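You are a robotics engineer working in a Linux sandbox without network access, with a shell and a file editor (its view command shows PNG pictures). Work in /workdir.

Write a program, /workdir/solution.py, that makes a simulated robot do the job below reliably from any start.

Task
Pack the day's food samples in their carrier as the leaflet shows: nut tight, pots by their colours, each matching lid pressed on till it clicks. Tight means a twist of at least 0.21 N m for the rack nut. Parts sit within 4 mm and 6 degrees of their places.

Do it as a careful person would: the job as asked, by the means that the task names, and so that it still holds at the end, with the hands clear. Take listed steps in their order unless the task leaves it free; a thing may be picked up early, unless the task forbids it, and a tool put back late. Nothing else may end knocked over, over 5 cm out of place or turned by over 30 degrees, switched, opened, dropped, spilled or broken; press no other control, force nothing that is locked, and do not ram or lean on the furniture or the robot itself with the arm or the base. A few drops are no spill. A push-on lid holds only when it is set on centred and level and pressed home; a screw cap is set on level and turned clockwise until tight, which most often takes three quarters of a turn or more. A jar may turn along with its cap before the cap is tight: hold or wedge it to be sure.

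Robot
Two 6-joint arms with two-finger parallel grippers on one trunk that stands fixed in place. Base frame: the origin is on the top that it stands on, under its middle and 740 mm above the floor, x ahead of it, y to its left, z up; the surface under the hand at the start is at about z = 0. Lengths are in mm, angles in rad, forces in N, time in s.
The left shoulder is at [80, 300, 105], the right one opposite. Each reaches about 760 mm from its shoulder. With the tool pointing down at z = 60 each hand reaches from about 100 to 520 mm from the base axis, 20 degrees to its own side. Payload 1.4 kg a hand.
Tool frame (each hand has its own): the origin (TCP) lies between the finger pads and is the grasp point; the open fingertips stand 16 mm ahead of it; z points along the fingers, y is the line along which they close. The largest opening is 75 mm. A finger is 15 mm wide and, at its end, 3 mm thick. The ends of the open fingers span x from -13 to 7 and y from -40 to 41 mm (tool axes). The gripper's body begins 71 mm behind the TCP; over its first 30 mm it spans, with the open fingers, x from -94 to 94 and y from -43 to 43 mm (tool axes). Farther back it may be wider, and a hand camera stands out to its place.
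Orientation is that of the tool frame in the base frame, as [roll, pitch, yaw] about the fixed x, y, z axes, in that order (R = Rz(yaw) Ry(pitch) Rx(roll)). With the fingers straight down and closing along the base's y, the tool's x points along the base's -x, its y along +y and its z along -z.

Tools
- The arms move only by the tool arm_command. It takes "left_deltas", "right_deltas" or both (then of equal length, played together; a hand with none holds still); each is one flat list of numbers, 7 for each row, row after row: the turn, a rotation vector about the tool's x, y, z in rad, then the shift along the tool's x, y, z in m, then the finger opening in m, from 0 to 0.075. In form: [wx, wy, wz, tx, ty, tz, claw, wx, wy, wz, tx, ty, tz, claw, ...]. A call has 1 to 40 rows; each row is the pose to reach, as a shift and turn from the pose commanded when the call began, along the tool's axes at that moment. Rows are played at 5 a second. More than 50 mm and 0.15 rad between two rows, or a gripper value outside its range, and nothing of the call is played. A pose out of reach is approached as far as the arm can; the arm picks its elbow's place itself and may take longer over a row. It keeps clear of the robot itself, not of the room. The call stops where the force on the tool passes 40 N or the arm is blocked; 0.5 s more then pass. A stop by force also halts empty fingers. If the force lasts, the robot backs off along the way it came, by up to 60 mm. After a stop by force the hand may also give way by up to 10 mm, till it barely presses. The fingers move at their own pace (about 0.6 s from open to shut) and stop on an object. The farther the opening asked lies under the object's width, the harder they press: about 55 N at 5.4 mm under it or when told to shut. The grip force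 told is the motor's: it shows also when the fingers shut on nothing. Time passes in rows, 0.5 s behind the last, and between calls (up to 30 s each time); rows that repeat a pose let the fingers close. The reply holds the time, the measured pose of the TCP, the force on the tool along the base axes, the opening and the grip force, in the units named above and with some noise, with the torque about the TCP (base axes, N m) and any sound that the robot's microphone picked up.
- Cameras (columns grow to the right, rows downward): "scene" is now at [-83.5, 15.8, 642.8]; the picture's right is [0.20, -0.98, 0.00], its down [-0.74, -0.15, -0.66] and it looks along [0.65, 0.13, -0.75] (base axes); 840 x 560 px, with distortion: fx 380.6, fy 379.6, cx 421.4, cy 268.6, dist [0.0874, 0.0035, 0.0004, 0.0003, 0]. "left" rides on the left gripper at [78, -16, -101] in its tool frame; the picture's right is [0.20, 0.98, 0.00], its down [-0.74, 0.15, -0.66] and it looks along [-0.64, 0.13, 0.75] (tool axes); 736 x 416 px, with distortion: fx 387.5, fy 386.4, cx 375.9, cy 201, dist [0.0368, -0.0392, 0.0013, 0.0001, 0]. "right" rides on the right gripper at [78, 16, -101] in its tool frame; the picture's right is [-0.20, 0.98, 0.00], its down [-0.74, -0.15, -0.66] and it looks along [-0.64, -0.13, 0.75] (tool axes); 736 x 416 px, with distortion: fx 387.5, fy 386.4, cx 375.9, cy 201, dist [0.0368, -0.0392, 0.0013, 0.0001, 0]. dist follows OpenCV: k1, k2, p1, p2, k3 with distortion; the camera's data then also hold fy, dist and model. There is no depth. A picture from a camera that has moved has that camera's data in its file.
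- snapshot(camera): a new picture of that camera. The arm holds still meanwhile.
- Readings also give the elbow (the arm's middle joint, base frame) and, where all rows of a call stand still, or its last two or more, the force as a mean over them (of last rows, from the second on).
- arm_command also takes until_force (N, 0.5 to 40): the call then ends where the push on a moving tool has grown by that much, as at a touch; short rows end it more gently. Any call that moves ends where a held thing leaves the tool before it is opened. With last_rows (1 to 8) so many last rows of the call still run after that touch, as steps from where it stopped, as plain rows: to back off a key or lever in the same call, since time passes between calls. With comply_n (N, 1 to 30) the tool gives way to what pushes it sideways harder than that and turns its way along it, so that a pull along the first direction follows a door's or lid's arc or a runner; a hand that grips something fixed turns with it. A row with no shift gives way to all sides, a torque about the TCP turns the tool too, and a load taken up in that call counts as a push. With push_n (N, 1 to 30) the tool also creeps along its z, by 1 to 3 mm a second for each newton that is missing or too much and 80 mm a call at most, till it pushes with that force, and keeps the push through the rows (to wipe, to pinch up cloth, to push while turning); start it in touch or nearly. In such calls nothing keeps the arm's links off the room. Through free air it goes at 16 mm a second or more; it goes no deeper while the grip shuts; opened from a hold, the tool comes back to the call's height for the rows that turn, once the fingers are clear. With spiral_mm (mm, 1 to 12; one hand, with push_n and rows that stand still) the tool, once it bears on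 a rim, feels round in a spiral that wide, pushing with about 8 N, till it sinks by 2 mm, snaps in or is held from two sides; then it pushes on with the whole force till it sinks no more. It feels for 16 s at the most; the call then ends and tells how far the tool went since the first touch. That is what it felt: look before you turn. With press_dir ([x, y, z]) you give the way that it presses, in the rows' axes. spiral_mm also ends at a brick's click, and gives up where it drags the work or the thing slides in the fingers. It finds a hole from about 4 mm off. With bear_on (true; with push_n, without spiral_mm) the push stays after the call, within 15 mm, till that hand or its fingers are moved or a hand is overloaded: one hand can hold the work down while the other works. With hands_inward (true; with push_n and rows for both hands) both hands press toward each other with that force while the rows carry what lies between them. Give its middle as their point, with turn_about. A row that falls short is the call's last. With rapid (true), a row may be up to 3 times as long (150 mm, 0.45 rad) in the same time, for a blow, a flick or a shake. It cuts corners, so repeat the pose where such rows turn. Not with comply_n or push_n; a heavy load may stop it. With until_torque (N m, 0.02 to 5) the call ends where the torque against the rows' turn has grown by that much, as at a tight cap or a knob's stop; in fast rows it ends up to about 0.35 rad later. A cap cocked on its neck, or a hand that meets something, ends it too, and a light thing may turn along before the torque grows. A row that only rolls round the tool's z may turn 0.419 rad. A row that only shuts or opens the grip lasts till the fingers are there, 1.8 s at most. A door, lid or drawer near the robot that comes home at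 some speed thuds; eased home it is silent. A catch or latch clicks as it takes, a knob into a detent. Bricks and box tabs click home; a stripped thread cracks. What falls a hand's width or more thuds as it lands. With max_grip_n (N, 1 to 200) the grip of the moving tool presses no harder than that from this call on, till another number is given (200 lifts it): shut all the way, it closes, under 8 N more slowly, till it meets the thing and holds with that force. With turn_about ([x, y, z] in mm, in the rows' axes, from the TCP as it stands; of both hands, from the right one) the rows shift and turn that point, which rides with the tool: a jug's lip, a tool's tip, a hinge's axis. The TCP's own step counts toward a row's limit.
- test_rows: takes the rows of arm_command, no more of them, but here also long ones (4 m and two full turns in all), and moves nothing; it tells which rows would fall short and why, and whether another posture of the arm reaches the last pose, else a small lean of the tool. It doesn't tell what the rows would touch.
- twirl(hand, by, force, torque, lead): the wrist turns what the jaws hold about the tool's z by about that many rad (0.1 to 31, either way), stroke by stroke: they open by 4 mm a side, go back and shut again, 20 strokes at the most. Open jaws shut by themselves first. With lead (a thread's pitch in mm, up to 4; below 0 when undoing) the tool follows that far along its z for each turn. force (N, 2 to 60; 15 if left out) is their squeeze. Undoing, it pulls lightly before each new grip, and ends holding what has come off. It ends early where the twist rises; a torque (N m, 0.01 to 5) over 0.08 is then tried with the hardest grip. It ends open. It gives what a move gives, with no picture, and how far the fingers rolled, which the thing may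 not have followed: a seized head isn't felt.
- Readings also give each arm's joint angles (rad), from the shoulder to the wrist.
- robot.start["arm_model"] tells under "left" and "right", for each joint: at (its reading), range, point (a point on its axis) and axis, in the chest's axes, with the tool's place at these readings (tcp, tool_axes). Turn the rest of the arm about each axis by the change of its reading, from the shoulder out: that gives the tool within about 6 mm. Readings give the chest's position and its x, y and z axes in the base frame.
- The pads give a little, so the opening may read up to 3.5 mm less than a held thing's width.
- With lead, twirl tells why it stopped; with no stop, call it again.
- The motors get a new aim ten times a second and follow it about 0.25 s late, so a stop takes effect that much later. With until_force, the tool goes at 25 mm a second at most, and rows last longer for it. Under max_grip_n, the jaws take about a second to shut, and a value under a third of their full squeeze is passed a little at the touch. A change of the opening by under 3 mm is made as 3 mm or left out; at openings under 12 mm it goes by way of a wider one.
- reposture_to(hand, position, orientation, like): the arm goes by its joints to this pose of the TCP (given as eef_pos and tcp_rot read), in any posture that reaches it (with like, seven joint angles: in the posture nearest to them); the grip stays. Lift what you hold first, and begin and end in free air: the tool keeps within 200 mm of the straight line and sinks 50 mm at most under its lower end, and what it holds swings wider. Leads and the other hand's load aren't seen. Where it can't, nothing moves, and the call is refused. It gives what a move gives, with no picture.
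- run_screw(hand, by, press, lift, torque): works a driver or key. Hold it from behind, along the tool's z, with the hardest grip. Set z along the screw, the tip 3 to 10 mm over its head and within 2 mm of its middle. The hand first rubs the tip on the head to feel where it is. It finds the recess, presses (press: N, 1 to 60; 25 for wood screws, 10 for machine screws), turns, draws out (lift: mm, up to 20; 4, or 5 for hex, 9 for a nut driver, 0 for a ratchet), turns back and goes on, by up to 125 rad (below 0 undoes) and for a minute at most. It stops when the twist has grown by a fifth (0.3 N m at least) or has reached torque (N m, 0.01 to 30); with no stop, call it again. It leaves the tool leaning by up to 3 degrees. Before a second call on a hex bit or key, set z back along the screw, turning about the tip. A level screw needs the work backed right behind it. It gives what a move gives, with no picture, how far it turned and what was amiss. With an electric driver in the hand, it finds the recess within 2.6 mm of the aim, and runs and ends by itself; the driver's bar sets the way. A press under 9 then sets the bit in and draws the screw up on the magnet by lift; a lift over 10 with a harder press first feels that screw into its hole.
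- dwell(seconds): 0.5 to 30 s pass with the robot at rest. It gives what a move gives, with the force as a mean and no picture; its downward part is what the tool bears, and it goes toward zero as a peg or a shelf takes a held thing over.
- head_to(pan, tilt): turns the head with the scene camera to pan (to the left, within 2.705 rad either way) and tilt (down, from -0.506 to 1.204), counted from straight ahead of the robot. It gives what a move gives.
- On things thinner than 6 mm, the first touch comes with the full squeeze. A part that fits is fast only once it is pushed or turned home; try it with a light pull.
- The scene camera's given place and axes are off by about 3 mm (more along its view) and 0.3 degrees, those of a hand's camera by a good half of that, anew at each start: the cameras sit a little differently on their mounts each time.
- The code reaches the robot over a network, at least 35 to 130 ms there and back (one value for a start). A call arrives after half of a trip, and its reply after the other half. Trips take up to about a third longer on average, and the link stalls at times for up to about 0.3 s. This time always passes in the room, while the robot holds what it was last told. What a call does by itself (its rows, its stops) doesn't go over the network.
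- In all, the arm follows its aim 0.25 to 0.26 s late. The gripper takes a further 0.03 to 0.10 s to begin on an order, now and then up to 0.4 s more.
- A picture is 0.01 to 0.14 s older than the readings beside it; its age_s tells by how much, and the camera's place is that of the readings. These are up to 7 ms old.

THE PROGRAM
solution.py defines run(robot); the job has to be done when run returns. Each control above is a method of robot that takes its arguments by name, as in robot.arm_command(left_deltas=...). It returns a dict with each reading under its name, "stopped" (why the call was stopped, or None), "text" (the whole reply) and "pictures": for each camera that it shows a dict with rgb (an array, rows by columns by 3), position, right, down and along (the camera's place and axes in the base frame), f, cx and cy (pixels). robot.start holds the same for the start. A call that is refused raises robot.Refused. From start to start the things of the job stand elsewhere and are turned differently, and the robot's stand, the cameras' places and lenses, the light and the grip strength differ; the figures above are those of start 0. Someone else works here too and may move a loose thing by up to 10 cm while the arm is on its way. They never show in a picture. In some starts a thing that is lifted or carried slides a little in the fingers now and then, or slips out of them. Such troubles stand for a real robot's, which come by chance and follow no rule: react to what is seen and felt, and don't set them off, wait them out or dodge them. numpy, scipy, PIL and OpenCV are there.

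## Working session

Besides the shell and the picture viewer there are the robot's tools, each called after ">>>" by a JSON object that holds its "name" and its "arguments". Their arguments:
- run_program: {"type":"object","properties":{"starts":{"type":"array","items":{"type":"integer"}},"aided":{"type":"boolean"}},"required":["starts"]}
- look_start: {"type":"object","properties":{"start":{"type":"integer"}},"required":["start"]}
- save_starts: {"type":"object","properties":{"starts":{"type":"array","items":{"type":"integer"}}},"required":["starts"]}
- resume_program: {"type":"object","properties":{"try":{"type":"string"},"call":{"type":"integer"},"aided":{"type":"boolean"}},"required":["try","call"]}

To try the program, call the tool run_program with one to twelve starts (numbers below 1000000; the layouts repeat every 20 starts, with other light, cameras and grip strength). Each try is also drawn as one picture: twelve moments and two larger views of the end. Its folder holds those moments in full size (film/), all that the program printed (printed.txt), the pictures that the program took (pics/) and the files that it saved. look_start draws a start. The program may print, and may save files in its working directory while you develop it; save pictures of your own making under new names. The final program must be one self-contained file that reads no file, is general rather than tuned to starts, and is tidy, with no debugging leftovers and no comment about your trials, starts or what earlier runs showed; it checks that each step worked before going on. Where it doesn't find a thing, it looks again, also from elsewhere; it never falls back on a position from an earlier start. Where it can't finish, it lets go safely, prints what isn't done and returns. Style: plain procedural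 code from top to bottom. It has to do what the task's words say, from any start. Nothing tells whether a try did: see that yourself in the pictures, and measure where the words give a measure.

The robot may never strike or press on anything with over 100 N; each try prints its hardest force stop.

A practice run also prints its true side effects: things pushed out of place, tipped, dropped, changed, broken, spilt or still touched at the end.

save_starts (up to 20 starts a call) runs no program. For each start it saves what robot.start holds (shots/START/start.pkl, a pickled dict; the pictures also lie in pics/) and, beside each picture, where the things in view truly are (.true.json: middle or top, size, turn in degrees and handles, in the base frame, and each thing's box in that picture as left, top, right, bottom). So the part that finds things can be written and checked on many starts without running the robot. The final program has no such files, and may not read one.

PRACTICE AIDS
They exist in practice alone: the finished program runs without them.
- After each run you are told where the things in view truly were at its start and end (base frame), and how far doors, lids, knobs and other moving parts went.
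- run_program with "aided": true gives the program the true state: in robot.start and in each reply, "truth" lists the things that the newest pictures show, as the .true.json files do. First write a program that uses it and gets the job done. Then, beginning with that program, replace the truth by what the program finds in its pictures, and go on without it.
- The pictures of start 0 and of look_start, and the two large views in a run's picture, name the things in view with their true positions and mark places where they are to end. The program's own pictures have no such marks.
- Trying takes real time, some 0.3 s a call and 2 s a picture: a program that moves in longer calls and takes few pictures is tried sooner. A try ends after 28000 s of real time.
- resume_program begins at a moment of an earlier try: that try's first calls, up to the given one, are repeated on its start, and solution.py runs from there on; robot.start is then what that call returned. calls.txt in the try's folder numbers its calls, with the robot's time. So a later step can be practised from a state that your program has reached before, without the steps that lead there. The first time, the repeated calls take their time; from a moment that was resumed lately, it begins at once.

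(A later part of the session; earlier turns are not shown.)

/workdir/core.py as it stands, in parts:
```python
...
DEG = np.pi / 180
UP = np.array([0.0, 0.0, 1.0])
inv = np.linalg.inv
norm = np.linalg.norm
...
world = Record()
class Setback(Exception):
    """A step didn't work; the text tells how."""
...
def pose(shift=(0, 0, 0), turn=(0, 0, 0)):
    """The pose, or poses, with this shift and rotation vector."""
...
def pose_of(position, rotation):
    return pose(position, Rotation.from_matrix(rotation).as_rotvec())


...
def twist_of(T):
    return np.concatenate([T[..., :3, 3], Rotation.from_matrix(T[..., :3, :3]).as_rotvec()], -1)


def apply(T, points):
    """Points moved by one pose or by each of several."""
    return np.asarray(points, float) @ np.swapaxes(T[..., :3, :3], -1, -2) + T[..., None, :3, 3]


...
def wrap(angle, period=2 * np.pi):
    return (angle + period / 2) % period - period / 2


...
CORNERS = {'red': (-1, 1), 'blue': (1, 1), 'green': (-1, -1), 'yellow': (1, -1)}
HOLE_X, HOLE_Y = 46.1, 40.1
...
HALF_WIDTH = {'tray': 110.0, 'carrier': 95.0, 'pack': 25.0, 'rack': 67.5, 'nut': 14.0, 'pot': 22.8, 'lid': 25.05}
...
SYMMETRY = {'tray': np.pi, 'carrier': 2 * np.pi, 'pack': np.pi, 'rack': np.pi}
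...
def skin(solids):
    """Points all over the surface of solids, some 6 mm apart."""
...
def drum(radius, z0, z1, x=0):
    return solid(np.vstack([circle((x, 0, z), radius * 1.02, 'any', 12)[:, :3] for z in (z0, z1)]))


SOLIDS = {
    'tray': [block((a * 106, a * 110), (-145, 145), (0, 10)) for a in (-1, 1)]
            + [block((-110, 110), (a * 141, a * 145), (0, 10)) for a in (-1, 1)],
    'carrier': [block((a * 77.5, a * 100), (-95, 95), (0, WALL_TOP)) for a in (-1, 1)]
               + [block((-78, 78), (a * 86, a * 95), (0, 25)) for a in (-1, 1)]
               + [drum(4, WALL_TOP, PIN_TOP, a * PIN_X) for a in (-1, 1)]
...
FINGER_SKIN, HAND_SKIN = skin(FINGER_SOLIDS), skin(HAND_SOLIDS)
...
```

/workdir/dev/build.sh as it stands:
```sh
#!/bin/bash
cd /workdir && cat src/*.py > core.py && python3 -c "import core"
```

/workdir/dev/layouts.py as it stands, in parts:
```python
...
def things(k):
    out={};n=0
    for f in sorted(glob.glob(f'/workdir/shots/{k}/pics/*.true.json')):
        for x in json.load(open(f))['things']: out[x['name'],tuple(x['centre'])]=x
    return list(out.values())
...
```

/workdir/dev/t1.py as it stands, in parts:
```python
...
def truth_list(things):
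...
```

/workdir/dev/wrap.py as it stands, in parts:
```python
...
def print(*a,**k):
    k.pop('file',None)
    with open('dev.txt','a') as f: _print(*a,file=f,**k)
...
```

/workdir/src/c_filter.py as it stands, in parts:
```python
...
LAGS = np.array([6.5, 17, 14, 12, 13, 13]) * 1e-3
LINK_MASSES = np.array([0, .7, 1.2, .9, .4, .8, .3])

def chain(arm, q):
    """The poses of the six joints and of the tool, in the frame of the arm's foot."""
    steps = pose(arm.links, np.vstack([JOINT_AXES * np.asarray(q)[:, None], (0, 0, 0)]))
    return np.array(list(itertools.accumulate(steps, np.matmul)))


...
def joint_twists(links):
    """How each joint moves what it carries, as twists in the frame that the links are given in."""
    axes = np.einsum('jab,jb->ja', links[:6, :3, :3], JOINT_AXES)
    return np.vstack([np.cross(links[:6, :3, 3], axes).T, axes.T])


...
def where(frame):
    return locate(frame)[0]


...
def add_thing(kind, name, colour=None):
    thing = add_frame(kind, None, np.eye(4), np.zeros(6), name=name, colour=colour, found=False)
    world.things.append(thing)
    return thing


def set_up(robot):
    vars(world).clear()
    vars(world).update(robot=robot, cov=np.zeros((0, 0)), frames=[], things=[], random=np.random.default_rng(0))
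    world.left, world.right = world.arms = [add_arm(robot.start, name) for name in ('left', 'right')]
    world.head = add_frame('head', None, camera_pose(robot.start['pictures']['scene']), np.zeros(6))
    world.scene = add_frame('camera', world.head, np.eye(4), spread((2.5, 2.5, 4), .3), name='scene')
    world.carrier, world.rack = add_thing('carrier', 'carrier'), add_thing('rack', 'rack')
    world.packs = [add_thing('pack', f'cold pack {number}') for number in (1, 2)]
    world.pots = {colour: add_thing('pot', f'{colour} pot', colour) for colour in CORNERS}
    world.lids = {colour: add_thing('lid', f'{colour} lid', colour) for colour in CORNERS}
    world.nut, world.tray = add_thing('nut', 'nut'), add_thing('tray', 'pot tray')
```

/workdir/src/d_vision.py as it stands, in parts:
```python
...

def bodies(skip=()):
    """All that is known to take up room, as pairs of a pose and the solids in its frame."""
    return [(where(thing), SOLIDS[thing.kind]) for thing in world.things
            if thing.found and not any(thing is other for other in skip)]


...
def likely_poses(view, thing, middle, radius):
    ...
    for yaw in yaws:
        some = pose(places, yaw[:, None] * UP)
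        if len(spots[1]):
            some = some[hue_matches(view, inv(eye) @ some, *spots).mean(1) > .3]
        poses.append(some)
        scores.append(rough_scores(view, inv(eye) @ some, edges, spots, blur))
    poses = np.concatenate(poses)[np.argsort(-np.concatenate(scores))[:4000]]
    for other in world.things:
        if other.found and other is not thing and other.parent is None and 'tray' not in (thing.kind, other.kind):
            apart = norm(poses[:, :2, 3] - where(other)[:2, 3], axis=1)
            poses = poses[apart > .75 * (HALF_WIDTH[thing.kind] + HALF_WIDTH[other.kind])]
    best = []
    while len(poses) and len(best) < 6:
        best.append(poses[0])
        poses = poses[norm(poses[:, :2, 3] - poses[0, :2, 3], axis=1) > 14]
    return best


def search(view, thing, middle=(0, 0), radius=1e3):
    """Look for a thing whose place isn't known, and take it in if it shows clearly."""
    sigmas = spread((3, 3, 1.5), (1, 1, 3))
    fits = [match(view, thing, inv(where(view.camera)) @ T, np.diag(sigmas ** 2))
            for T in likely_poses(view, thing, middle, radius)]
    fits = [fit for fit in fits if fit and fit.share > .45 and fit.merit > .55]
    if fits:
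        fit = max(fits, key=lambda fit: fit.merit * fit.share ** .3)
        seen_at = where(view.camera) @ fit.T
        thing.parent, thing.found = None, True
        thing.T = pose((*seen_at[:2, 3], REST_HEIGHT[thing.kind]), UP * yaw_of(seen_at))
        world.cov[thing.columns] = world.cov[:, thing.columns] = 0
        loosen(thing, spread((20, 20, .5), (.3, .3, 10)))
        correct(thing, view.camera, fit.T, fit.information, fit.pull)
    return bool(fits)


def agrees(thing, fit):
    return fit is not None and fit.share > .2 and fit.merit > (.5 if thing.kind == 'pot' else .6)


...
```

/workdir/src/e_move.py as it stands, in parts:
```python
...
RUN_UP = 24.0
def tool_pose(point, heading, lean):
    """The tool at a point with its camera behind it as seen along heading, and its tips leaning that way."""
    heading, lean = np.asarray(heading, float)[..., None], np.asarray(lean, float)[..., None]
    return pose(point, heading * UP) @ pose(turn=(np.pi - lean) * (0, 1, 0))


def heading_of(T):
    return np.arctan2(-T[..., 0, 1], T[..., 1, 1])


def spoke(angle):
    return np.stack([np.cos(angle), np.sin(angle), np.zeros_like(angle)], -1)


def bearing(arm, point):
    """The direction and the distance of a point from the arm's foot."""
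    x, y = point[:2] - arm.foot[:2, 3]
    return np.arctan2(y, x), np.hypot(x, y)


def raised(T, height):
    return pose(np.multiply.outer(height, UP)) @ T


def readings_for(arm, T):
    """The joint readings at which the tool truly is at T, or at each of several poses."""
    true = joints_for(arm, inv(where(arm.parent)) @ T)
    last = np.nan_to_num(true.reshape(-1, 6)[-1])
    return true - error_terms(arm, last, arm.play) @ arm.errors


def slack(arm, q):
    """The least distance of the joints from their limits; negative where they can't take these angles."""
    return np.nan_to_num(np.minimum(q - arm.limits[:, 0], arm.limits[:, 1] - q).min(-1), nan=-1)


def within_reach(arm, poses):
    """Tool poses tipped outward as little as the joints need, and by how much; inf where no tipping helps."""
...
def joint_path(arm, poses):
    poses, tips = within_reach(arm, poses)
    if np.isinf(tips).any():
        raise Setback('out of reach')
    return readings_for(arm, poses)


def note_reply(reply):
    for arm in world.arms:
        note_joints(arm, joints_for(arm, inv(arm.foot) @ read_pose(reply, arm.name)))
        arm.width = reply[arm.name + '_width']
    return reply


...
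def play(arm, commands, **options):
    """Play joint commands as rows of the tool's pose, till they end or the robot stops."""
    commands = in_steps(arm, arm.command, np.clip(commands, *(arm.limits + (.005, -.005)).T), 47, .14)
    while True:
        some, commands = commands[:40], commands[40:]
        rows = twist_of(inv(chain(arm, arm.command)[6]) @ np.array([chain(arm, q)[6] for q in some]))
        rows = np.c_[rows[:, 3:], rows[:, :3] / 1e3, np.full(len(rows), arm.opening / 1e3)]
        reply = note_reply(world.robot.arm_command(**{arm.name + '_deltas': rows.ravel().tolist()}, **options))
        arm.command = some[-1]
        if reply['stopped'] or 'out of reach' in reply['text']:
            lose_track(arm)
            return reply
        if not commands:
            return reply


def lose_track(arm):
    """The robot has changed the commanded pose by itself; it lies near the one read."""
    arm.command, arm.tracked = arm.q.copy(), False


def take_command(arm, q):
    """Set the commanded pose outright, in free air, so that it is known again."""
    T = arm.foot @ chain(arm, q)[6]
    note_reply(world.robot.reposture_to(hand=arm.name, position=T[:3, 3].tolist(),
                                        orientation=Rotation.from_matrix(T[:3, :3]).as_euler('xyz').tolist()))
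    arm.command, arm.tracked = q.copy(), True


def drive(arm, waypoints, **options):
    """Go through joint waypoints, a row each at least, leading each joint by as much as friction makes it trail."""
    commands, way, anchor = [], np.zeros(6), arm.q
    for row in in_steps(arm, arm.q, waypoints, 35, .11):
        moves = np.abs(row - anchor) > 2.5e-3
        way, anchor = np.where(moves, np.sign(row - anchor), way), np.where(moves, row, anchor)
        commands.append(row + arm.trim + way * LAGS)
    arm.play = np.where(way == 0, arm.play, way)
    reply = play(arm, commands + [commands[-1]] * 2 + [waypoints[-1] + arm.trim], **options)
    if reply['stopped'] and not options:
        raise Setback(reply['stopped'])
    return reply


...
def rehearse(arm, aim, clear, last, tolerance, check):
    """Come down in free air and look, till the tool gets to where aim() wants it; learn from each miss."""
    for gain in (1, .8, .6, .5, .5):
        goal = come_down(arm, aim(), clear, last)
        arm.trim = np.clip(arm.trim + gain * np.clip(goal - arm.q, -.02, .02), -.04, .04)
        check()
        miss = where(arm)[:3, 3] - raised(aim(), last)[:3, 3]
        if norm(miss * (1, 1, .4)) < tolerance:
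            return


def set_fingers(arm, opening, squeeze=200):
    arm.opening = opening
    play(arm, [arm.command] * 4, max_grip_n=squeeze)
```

```bash
cd /workdir && cp -r src /tmp/src_ctx3 && python3 - <<'E'
def sub(f,a,b,n=1):
    s=open(f).read(); assert s.count(a)>=1,(f,a); open(f,'w').write(s.replace(a,b))
# ---- filter
sub('src/c_filter.py',"LINK_MASSES =","# How hard each joint pulls toward its command, in N m a rad.\nSTIFFNESS = np.array([80, 80, 80, 10, 10, 10])\nLINK_MASSES =")
sub('src/c_filter.py',"name=name, colour=colour, found=False)","name=name, colour=colour, found=False, not_at=[])")
sub('src/c_filter.py',"things=[], random=np.random.default_rng(0))","things=[], vacated=[], snaps=0,\n                       random=np.random.default_rng(0))")
# ---- vision
sub('src/d_vision.py',"""        if other.found and other is not thing and other.parent is None and 'tray' not in (thing.kind, other.kind):
            apart = norm(poses[:, :2, 3] - where(other)[:2, 3], axis=1)
            poses = poses[apart > .75 * (HALF_WIDTH[thing.kind] + HALF_WIDTH[other.kind])]
""","""        beside = other.kind == thing.kind or other.parent is None and 'tray' not in (thing.kind, other.kind)
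        if other.found and other is not thing and beside:
            apart = norm(poses[:, :2, 3] - where(other)[:2, 3], axis=1)
            poses = poses[apart > .75 * (HALF_WIDTH[thing.kind] + HALF_WIDTH[other.kind])]
    for place in thing.not_at:
        poses = poses[norm(poses[:, :2, 3] - place, axis=1) > 12]
""")
sub('src/d_vision.py',"fit.share > .45 and fit.merit > .55]","fit.share > .45 and fit.merit > CLEAR_MERIT[thing.kind]]")
sub('src/d_vision.py',"fit.merit > (.5 if thing.kind == 'pot' else .6)","fit.merit > (.5 if thing.kind in ('pot', 'nut') else .6)")
sub('src/d_vision.py',"def bodies(skip=()):","""# How much of its outline and hues a thing has to show to count as found at a new place.
CLEAR_MERIT = {'tray': .85, 'carrier': .6, 'pack': .6, 'rack': .6, 'nut': .6, 'pot': .52, 'lid': .72}


def bodies(skip=()):""")
# ---- moving
sub('src/e_move.py',"""        arm.width = reply[arm.name + '_width']
    return reply""","""        arm.width = reply[arm.name + '_width']
    world.snaps += 'snap' in str(reply.get('heard'))
    return reply""")
sub('src/e_move.py',"""            lose_track(arm)
            return reply
""","""            arm.command, arm.tracked = arm.q.copy(), False
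            raise Setback(reply['stopped'] or 'the arm fell short')
""")
sub('src/e_move.py','''def lose_track(arm):
    """The robot has changed the commanded pose by itself; it lies near the one read."""
    arm.command, arm.tracked = arm.q.copy(), False


''','')
sub('src/e_move.py','"""Play joint commands as rows of the tool\'s pose, till they end or the robot stops."""','"""Play joint commands as rows of the tool\'s pose.  After a stop, the commanded pose is known only roughly."""')
sub('src/e_move.py',"def drive(arm, waypoints, **options):","def drive(arm, waypoints):")
sub('src/e_move.py',"""    reply = play(arm, commands + [commands[-1]] * 2 + [waypoints[-1] + arm.trim], **options)
    if reply['stopped'] and not options:
        raise Setback(reply['stopped'])
    return reply
""","""    return play(arm, commands + [commands[-1]] * 2 + [waypoints[-1] + arm.trim])
""")
sub('src/e_move.py',"""        if norm(miss * (1, 1, .4)) < tolerance:
            return

""","""        if norm(miss * (1, 1, .4)) < tolerance:
            return
    if norm(miss * (1, 1, .4)) > tolerance + 2.5:
        raise Setback('the hand keeps missing its aim')


def press(arm, q, point, force):
    \"\"\"From the joint angles q, press a point of the tool straight down, by bending each joint as far as that takes.\"\"\"
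    twists = joint_twists(where(arm.parent) @ chain(arm, q))
    bends = -force * 1e-3 * (twists[2] + np.cross(twists[3:].T, point)[:, 2]) / STIFFNESS
    return play(arm, [(arm.command + q + arm.trim + bends) / 2] + [q + arm.trim + bends] * 3)

""")
E
cat > src/f_plan.py <<'E'
# --------------------------------------------------------------------------------------- planning

# How each kind is held.  tips: the fingertips' height over its foot; pad: how far behind the tips it is gripped;
# entry: how high over its seat it may first touch; give: how far it may be tipped there; sway: and on the way.
HOLDS = {
    'pack': Record(width=50.0, top=22, tips=8.5, pad=7.5, opening=68, squeeze=50, entry=40, give=8 * DEG, sway=30 * DEG),
    'rack': Record(width=21.8, top=41, tips=9.5, pad=14.5, opening=46, squeeze=60, entry=55, give=0, sway=20 * DEG),
    'nut': Record(width=27.5, top=14, tips=2.0, pad=6.0, opening=42, squeeze=40, entry=7, give=0, sway=30 * DEG),
    'pot': Record(width=45.5, top=66, tips=35.5, pad=14.5, opening=62, squeeze=25, entry=23, give=4 * DEG, sway=12 * DEG),
    'lid': Record(width=50.1, top=12, tips=1.5, pad=5.5, opening=64, squeeze=30, entry=7, give=0, sway=30 * DEG),
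}
# The table as a map of heights: its corner, the size of a cell, and the margins kept round things, with the cost of each.
MAP_CORNER, MAP_CELL, MAP_SHAPE = np.array([-200, -760]), 2, (480, 760)
MARGINS, MARGIN_COSTS = (2, 5, 8, 12), np.array([10, 3, 1, .3])
GOOD_COST, HOPELESS_COST = 6, 45


def map_cells(points):
    return np.clip(np.rint((points[..., :2] - MAP_CORNER) / MAP_CELL), 0, np.subtract(MAP_SHAPE, 1)).astype(np.int32)


def paint(heights, corners, height):
    cv2.fillConvexPoly(heights, cv2.convexHull(np.ascontiguousarray(map_cells(corners)[:, ::-1])), float(height))


def map_surroundings():
    """Heights to keep above outside the job's own things: baskets beside them, the leaflet behind them."""
    corners = np.vstack([apply(T, part.corners) for T, solids in bodies() for part in solids])
    outside = np.ones(MAP_SHAPE, np.uint8)
    paint(outside, np.vstack([corners] + [arm.foot[:3, 3] for arm in world.arms]), 0)
    beside = np.clip(4 * (MAP_CELL * cv2.distanceTransform(outside, cv2.DIST_L2, 3) - 12), 0, 105)
    behind = 6 * (MAP_CORNER[0] + MAP_CELL * np.arange(MAP_SHAPE[0]) - corners[:, 0].max() - 15)
    return np.float32(np.maximum(beside, behind[:, None]))


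def other_arm(arm):
    return world.right if arm is world.left else world.left


def terrain(arm, skip=()):
    """Maps of the heights for a hand to keep above: one for each margin round things and robot, and the surroundings."""
    posts = [(np.eye(4), [drum(55, 0, 700)]), (other_arm(arm).foot, [drum(110, 0, 450)]),
             (arm.foot, [drum(62, 0, 125), drum(46, 0, 165)])]
    heights = np.zeros(MAP_SHAPE, np.float32)
    parts = [apply(T, part.corners) for T, solids in bodies(skip) + posts for part in solids]
    for corners in sorted(parts, key=lambda corners: corners[:, 2].max()):
        paint(heights, corners, corners[:, 2].max())
    disks = [cv2.getStructuringElement(cv2.MORPH_ELLIPSE, (2 * round(margin / MAP_CELL) + 1,) * 2) for margin in MARGINS]
    maps = [cv2.dilate(heights, disk) + .3 * margin for disk, margin in zip(disks, MARGINS)]
    return np.dstack(maps + [world.surroundings])


def hand_points(opening, thing=None, T=None):
    """Points all over the hand, and over a thing that it holds at T, in the tool's frame."""
    finger = FINGER_SKIN + (0, opening / 2, 0)
    load = [apply(T, skin(SOLIDS[thing.kind]))] if thing else []
    return np.vstack([finger, finger * (1, -1, 1), HAND_SKIN[HAND_SKIN[:, 2] > -136]] + load)


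def intrusion(maps, poses, points):
    """How far points, at each of several poses, reach down into each map."""
    points = apply(poses, points)
    cells = map_cells(points)
    return (maps[cells[..., 0], cells[..., 1]] - np.float32(points[..., 2:])).max(1)


def arc(arm, start, goal, tuck):
    """Tool poses from start to goal round the arm's foot, drawn in by tuck, turning the way that the wrist can."""
    (a0, r0), (a1, r1) = bearing(arm, start[:3, 3]), bearing(arm, goal[:3, 3])
    turn = a1 - a0 + wrap(heading_of(goal) - a1) - wrap(heading_of(start) - a0)
    rest = twist_of(inv(start) @ pose(turn=-turn * UP) @ goal)[3:]
    count = (abs(a1 - a0) * max(r0, r1) + abs(r1 - r0) + 2 * abs(tuck)) / 20 + (abs(turn) + norm(rest)) / .15
    share = np.linspace(0, 1, int(count) + 2)
    eased = (1 - np.cos(np.pi * share)) / 2
    reach = np.maximum(r0 + share * (r1 - r0) - tuck * np.sin(np.pi * share), min(r0, r1, 200))
    poses = pose(turn=np.outer(eased * turn, UP)) @ pose_of((0, 0, 0), start[:3, :3]) @ pose(turn=np.outer(eased, rest))
    poses[:, :3, 3] = arm.foot[:3, 3] + reach[:, None] * spoke(a0 + eased * (a1 - a0))
    poses[:, 2, 3] = start[2, 3] + share * (goal[2, 3] - start[2, 3])
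    return poses


def route(arm, start, goal, points, maps):
    """The tool's way from start to goal: straight up, across above all that is near, straight down."""
    ways = []
    for tuck in (0, 45, 90):
        across = level = arc(arm, start, goal, tuck)
        for _ in range(3):
            heights = across[:, 2, 3] + np.maximum(intrusion(maps, across, points)[:, -2:].max(1) + 10, 0)
            heights = np.minimum(np.maximum.accumulate(np.r_[heights[1:], 0]).clip(heights[0]),
                                 np.maximum.accumulate(np.r_[0, heights[:-1]][::-1])[::-1].clip(heights[-1]))
            across, tips = within_reach(arm, raised(level, heights - level[:, 2, 3]))
        up, down = (np.arange(0, height - end[2, 3], 12) for height, end in ((heights[0], start), (heights[-1], goal)))
        poses = np.concatenate([raised(start, up[1:]), across, raised(goal, down[::-1])])
        ways.append(Record(poses=poses, tip=tips.max(), cost=3 * tips.max() + heights.max() / 100 + tuck / 200))
    return min(ways, key=lambda way: way.cost)


def travel(arm, goal):
    """Take the hand, and what it holds, to a pose or as near to it as the joints allow."""
    points = hand_points(max(arm.opening, arm.width), arm.held, arm.held and arm.held.T)
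    goal = within_reach(arm, goal[None])[0][0]
    drive(arm, joint_path(arm, route(arm, where(arm), goal, points, terrain(arm, [arm.held])).poses))
    if not arm.tracked:
        take_command(arm, arm.command)


def grasps(thing):
    """The ways to hold a thing, as poses of the tool in its frame, each with its cost; the best come first."""
    hold = HOLDS[thing.kind]
    shifts = np.arange(-54, 55, 6) if thing.kind == 'pack' else [0]
    headings = np.arange(0, 180, 15) * DEG if thing.kind == 'rack' else [0]
    ways = []
    for lean, shift, heading in itertools.product(np.arange(-30, 41, 5) * DEG, shifts, headings):
        height = hold.tips + hold.pad * np.cos(lean) + 5.4 * abs(np.sin(lean))
        grasp = tool_pose((shift, 0, height), heading, lean) @ pose((0, 0, hold.pad - 16.5))
        ways.append((grasp, 3 * abs(lean) + abs(shift) / 60 + max(abs(shift) - 36, 0) / 8))
    return sorted(ways, key=lambda way: way[1])


def seat_on(parent, T):
    """A place for a thing: the pose T on another thing, or in the room."""
    return Record(parent=parent, T=T)


def place_of(seat):
    return where(seat.parent) @ seat.T


def turned(thing, place, grasp):
    """The tool's poses that hold a thing at a place, turned every way in which the thing is the same."""
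    return place @ pose(turn=np.outer(np.arange(0, 2 * np.pi - .01, SYMMETRY.get(thing.kind, 15 * DEG)), UP)) @ grasp


def tool_for(thing, place, grasp, heading):
    """The one of those poses that comes nearest to a heading."""
    turn = heading - heading_of(place @ grasp)
    if thing.kind in SYMMETRY:
        turn -= wrap(turn, SYMMETRY[thing.kind])
    return place @ pose(turn=turn * UP) @ grasp


def pose_costs(arm, poses, clear, give, points, maps):
    """How poorly each tool pose suits the joints and the room, on the way down to it from the height clear."""
    tips = [within_reach(arm, raised(poses, height))[1] for height in (0, clear, clear + RUN_UP)]
    q = np.nan_to_num(readings_for(arm, raised(poses, clear)))
    costs = np.where(tips[1] > give, np.inf, 30 * tips[0] + 15 * tips[1] + 8 * tips[2])
    costs += 6 * np.clip(.2 - slack(arm, q), 0, .2) + .3 * np.abs(q[:, 5]) + 3 * np.maximum(.3 - q[:, 2], 0)
    costs += max(bearing(arm, poses[0, :3, 3])[1] - 440, 0) / 60
    some = np.isfinite(costs)
    depths = intrusion(maps, poses[some], points)
    costs[some] += (depths[:, :-1] > 0) @ MARGIN_COSTS + np.maximum(depths[:, [0, -1]], 0) @ (3, .06)
    return costs


def choose_plan(thing, seats, unrest=0.0):
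    """The best arm, grasp and headings to take a thing to one of several seats; None if there is none.

    Unrest shuffles the costs by so much, so that a plan that has failed gives way to others.
    """
    hold, plans = HOLDS[thing.kind], []
    maps = {arm.name: terrain(arm, [thing]) for arm in world.arms}
    for (grasp, cost), arm, opening in itertools.product(grasps(thing), world.arms, (hold.opening, hold.width + 7)):
        cost += .25 * (hold.opening - opening)
        if cost > min([plan.cost for plan in plans], default=np.inf) + 1 or bearing(arm, where(thing)[:3, 3])[1] > 620:
            continue
        points, picks = hand_points(opening), turned(thing, where(thing), grasp)
        pick_costs = pose_costs(arm, picks, hold.top - hold.tips + 6, 12 * DEG, points, maps[arm.name])
        pick_costs += unrest * world.random.random(len(picks))
        for seat in seats if pick_costs.min() < HOPELESS_COST else ():
            puts = turned(thing, place_of(seat), grasp)
            put_costs = pose_costs(arm, puts, hold.entry + 5, hold.give, points, maps[arm.name])
            put_costs += unrest * world.random.random(len(puts))
            plans += [Record(thing=thing, arm=arm, grasp=grasp, opening=opening, seat=seat, pick=picks[a], put=puts[b],
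                             cost=cost + pick_costs[a] + put_costs[b])
                      for a in np.argsort(pick_costs)[:2] for b in np.argsort(put_costs)[:2]]
    for plan in sorted(plans, key=lambda plan: plan.cost)[:20]:
        if plan.cost < HOPELESS_COST:
            points = hand_points(hold.width, thing, inv(plan.grasp))
            plan.way = route(plan.arm, plan.pick, raised(plan.put, hold.entry + 5), points, maps[plan.arm.name])
            if plan.way.tip <= hold.sway:
                return plan
    return None


E
cat > dev/t7.py <<'E'
import sys; sys.path.insert(0,'dev')
from t1 import *
import layouts
def load(k):
    s=pickle.load(open(f'shots/{k}/start.pkl','rb'));set_up(Record(start=s));L=layouts.things(k)
    for th,T in truth_list(L): th.T=T;th.found=True
    for x in L:
        if x['name']=='sample pot tray': world.tray.T=pose((*x['centre'][:2],0),UP*x['yaw']*DEG);world.tray.found=True
    world.surroundings=map_surroundings()
def show(th,p,t0):
    if p is None: print('  ',th.name,'NO PLAN %.1f'%(time.time()-t0));return
    a=p.arm;f=lambda T:'r%3.0f h%4.0f'%(bearing(a,T[:3,3])[1],wrap(heading_of(T)-bearing(a,T[:3,3])[0])/DEG)
    print('  ',th.name.ljust(12),a.name.ljust(5),'lean %2.0f shift %2.0f'%(np.arcsin(p.grasp[2,0])/-DEG,p.grasp[0,3]),'pick',f(p.pick),'put',f(p.put),'cost %.1f tip %.0f top %.0f  %.1fs'%(p.cost,p.way.tip/DEG,p.way.poses[:,2,3].max(),time.time()-t0))
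def job(k,verbose=True):
    C=where(world.carrier)
    far=lambda a,s:-bearing(a,(C@s)[:3,3])[1]
    steps=[(p,s) for p,s in zip(world.packs[::-1],sorted([pose((0,y,10)) for y in(-40,40)],key=lambda s:far(world.left,s)))]+[(world.rack,pose((0,0,50))),(world.nut,pose((0,0,98.5)))]
    cs=sorted(CORNERS,key=lambda c:far(world.right,pose((CORNERS[c][0]*HOLE_X,CORNERS[c][1]*HOLE_Y,0))))
    steps+=[(world.pots[c],pose((CORNERS[c][0]*HOLE_X,CORNERS[c][1]*HOLE_Y,32))) for c in cs]+[(world.lids[c],pose((CORNERS[c][0]*HOLE_X,CORNERS[c][1]*HOLE_Y,92))) for c in cs]
    for th,seat in steps:
        if th.found:
            t0=time.time();p=choose_plan(th,[seat_on(world.carrier,seat)]);show(th,p,t0)
        th.T=C@seat@pose((0,0,-7.5*(th.kind=='nut')));th.found=True
        if th.kind=='nut':
            for arm in world.arms:
                s=''
                for lean in (0,5,10,15,20):
                    c=C[:3,3]+UP*106;hs=np.arange(114,-115,-6)*DEG;ok=slack(arm,readings_for(arm,tool_pose(c,bearing(arm,c)[0]+hs,lean*DEG)))>.08
                    s+=' %d:%d'%(lean,6*max(map(len,''.join('x' if o else ' ' for o in ok).split()),default=0))
                print('   strokes',arm.name,'r%.0f'%bearing(arm,c)[1],s)
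if __name__=='__main__':
  for k in map(int,sys.argv[1:]):
    load(k);print(k);job(k)
E
dev/build.sh; (python3 dev/t7.py 0 1 2 3 4 5 6 7 8 9 > /tmp/a.txt 2>&1 &  python3 dev/t7.py 10 11 12 13 14 15 16 17 18 19 > /tmp/b.txt 2>&1; wait); cat /tmp/a.txt /tmp/b.txt | awk '/^[0-9]/{print} /NO PLAN|strokes|Error/{print} /cost/{for(i=1;i<=NF;i++) if($i=="cost" && $(i+1)>4) print}'
```

```text
0
   strokes left r327  0:234 5:234 10:234 15:222 20:222
   strokes right r423  0:36 5:234 10:186 15:174 20:174
1
   strokes left r346  0:234 5:234 10:234 15:222 20:222
   strokes right r398  0:72 5:234 10:234 15:210 20:198
2
   strokes left r362  0:234 5:234 10:234 15:222 20:210
   strokes right r503  0:0 5:0 10:0 15:0 20:78
3
   strokes left r336  0:234 5:234 10:234 15:222 20:222
   strokes right r359  0:234 5:234 10:234 15:222 20:210
4
   nut          right lean 10 shift -2 pick r226 h -22 put r411 h   2 cost 5.0 tip 0 top 138  1.4s
   strokes left r386  0:234 5:234 10:234 15:210 20:198
   strokes right r413  0:48 5:234 10:210 15:186 20:186
5
   cold pack 2  left  lean  0 shift 24 pick r206 h -76 put r396 h -42 cost 4.3 tip 6 top 145  5.2s
   strokes left r351  0:234 5:234 10:234 15:222 20:222
   strokes right r368  0:234 5:234 10:234 15:222 20:210
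6
   strokes left r364  0:234 5:234 10:234 15:222 20:210
   strokes right r402  0:66 5:234 10:222 15:198 20:186
7
   cold pack 2  left  lean 15 shift 40 pick r270 h -62 put r482 h  40 cost 5.1 tip 6 top 149  6.0s
   strokes left r426  0:30 5:222 10:186 15:174 20:174
   strokes right r393  0:84 5:234 10:234 15:210 20:198
8
   strokes left r346  0:234 5:234 10:234 15:222 20:222
   strokes right r385  0:234 5:234 10:234 15:210 20:198
9
   strokes left r367  0:234 5:234 10:234 15:222 20:210
   strokes right r373  0:234 5:234 10:234 15:222 20:210
10
   strokes left r347  0:234 5:234 10:234 15:222 20:222
   strokes right r358  0:234 5:234 10:234 15:222 20:210
11
   strokes left r298  0:234 5:234 10:234 15:222 20:222
   strokes right r485  0:0 5:0 10:0 15:66 20:114
12
   strokes left r319  0:234 5:234 10:234 15:222 20:222
   strokes right r502  0:0 5:0 10:0 15:0 20:90
13
   cold pack 1  left  lean -10 shift 20 pick r136 h -43 put r382 h -18 cost 10.0 tip 20 top 176  4.8s
   strokes left r378  0:234 5:234 10:234 15:222 20:210
   strokes right r347  0:234 5:234 10:234 15:222 20:222
14
   strokes left r373  0:234 5:234 10:234 15:222 20:210
   strokes right r399  0:72 5:234 10:234 15:198 20:192
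   blue lid     right lean 40 shift -7 pick r391 h   7 put r380 h  55 cost 5.8 tip 0 top 125  0.8s
15
   cold pack 2  left  lean 15 shift 40 pick r254 h -72 put r483 h  43 cost 4.7 tip 6 top 149  5.3s
   strokes left r427  0:30 5:66 10:174 15:174 20:174
   strokes right r453  0:0 5:0 10:102 15:138 20:150
16
   strokes left r323  0:234 5:234 10:234 15:222 20:222
   strokes right r370  0:234 5:234 10:234 15:222 20:210
17
   strokes left r347  0:234 5:234 10:234 15:222 20:222
   strokes right r377  0:234 5:234 10:234 15:222 20:210
18
   nut          right lean 15 shift -3 pick r210 h-106 put r384 h  10 cost 4.6 tip 0 top 138  1.8s
   strokes left r345  0:234 5:234 10:234 15:222 20:222
   strokes right r386  0:234 5:234 10:234 15:210 20:198
19
   cold pack 1  left  lean -10 shift 20 pick r120 h -51 put r346 h  75 cost 25.2 tip 28 top 178  6.9s
   strokes left r381  0:234 5:234 10:234 15:222 20:198
   strokes right r335  0:234 5:234 10:234 15:222 20:222
```

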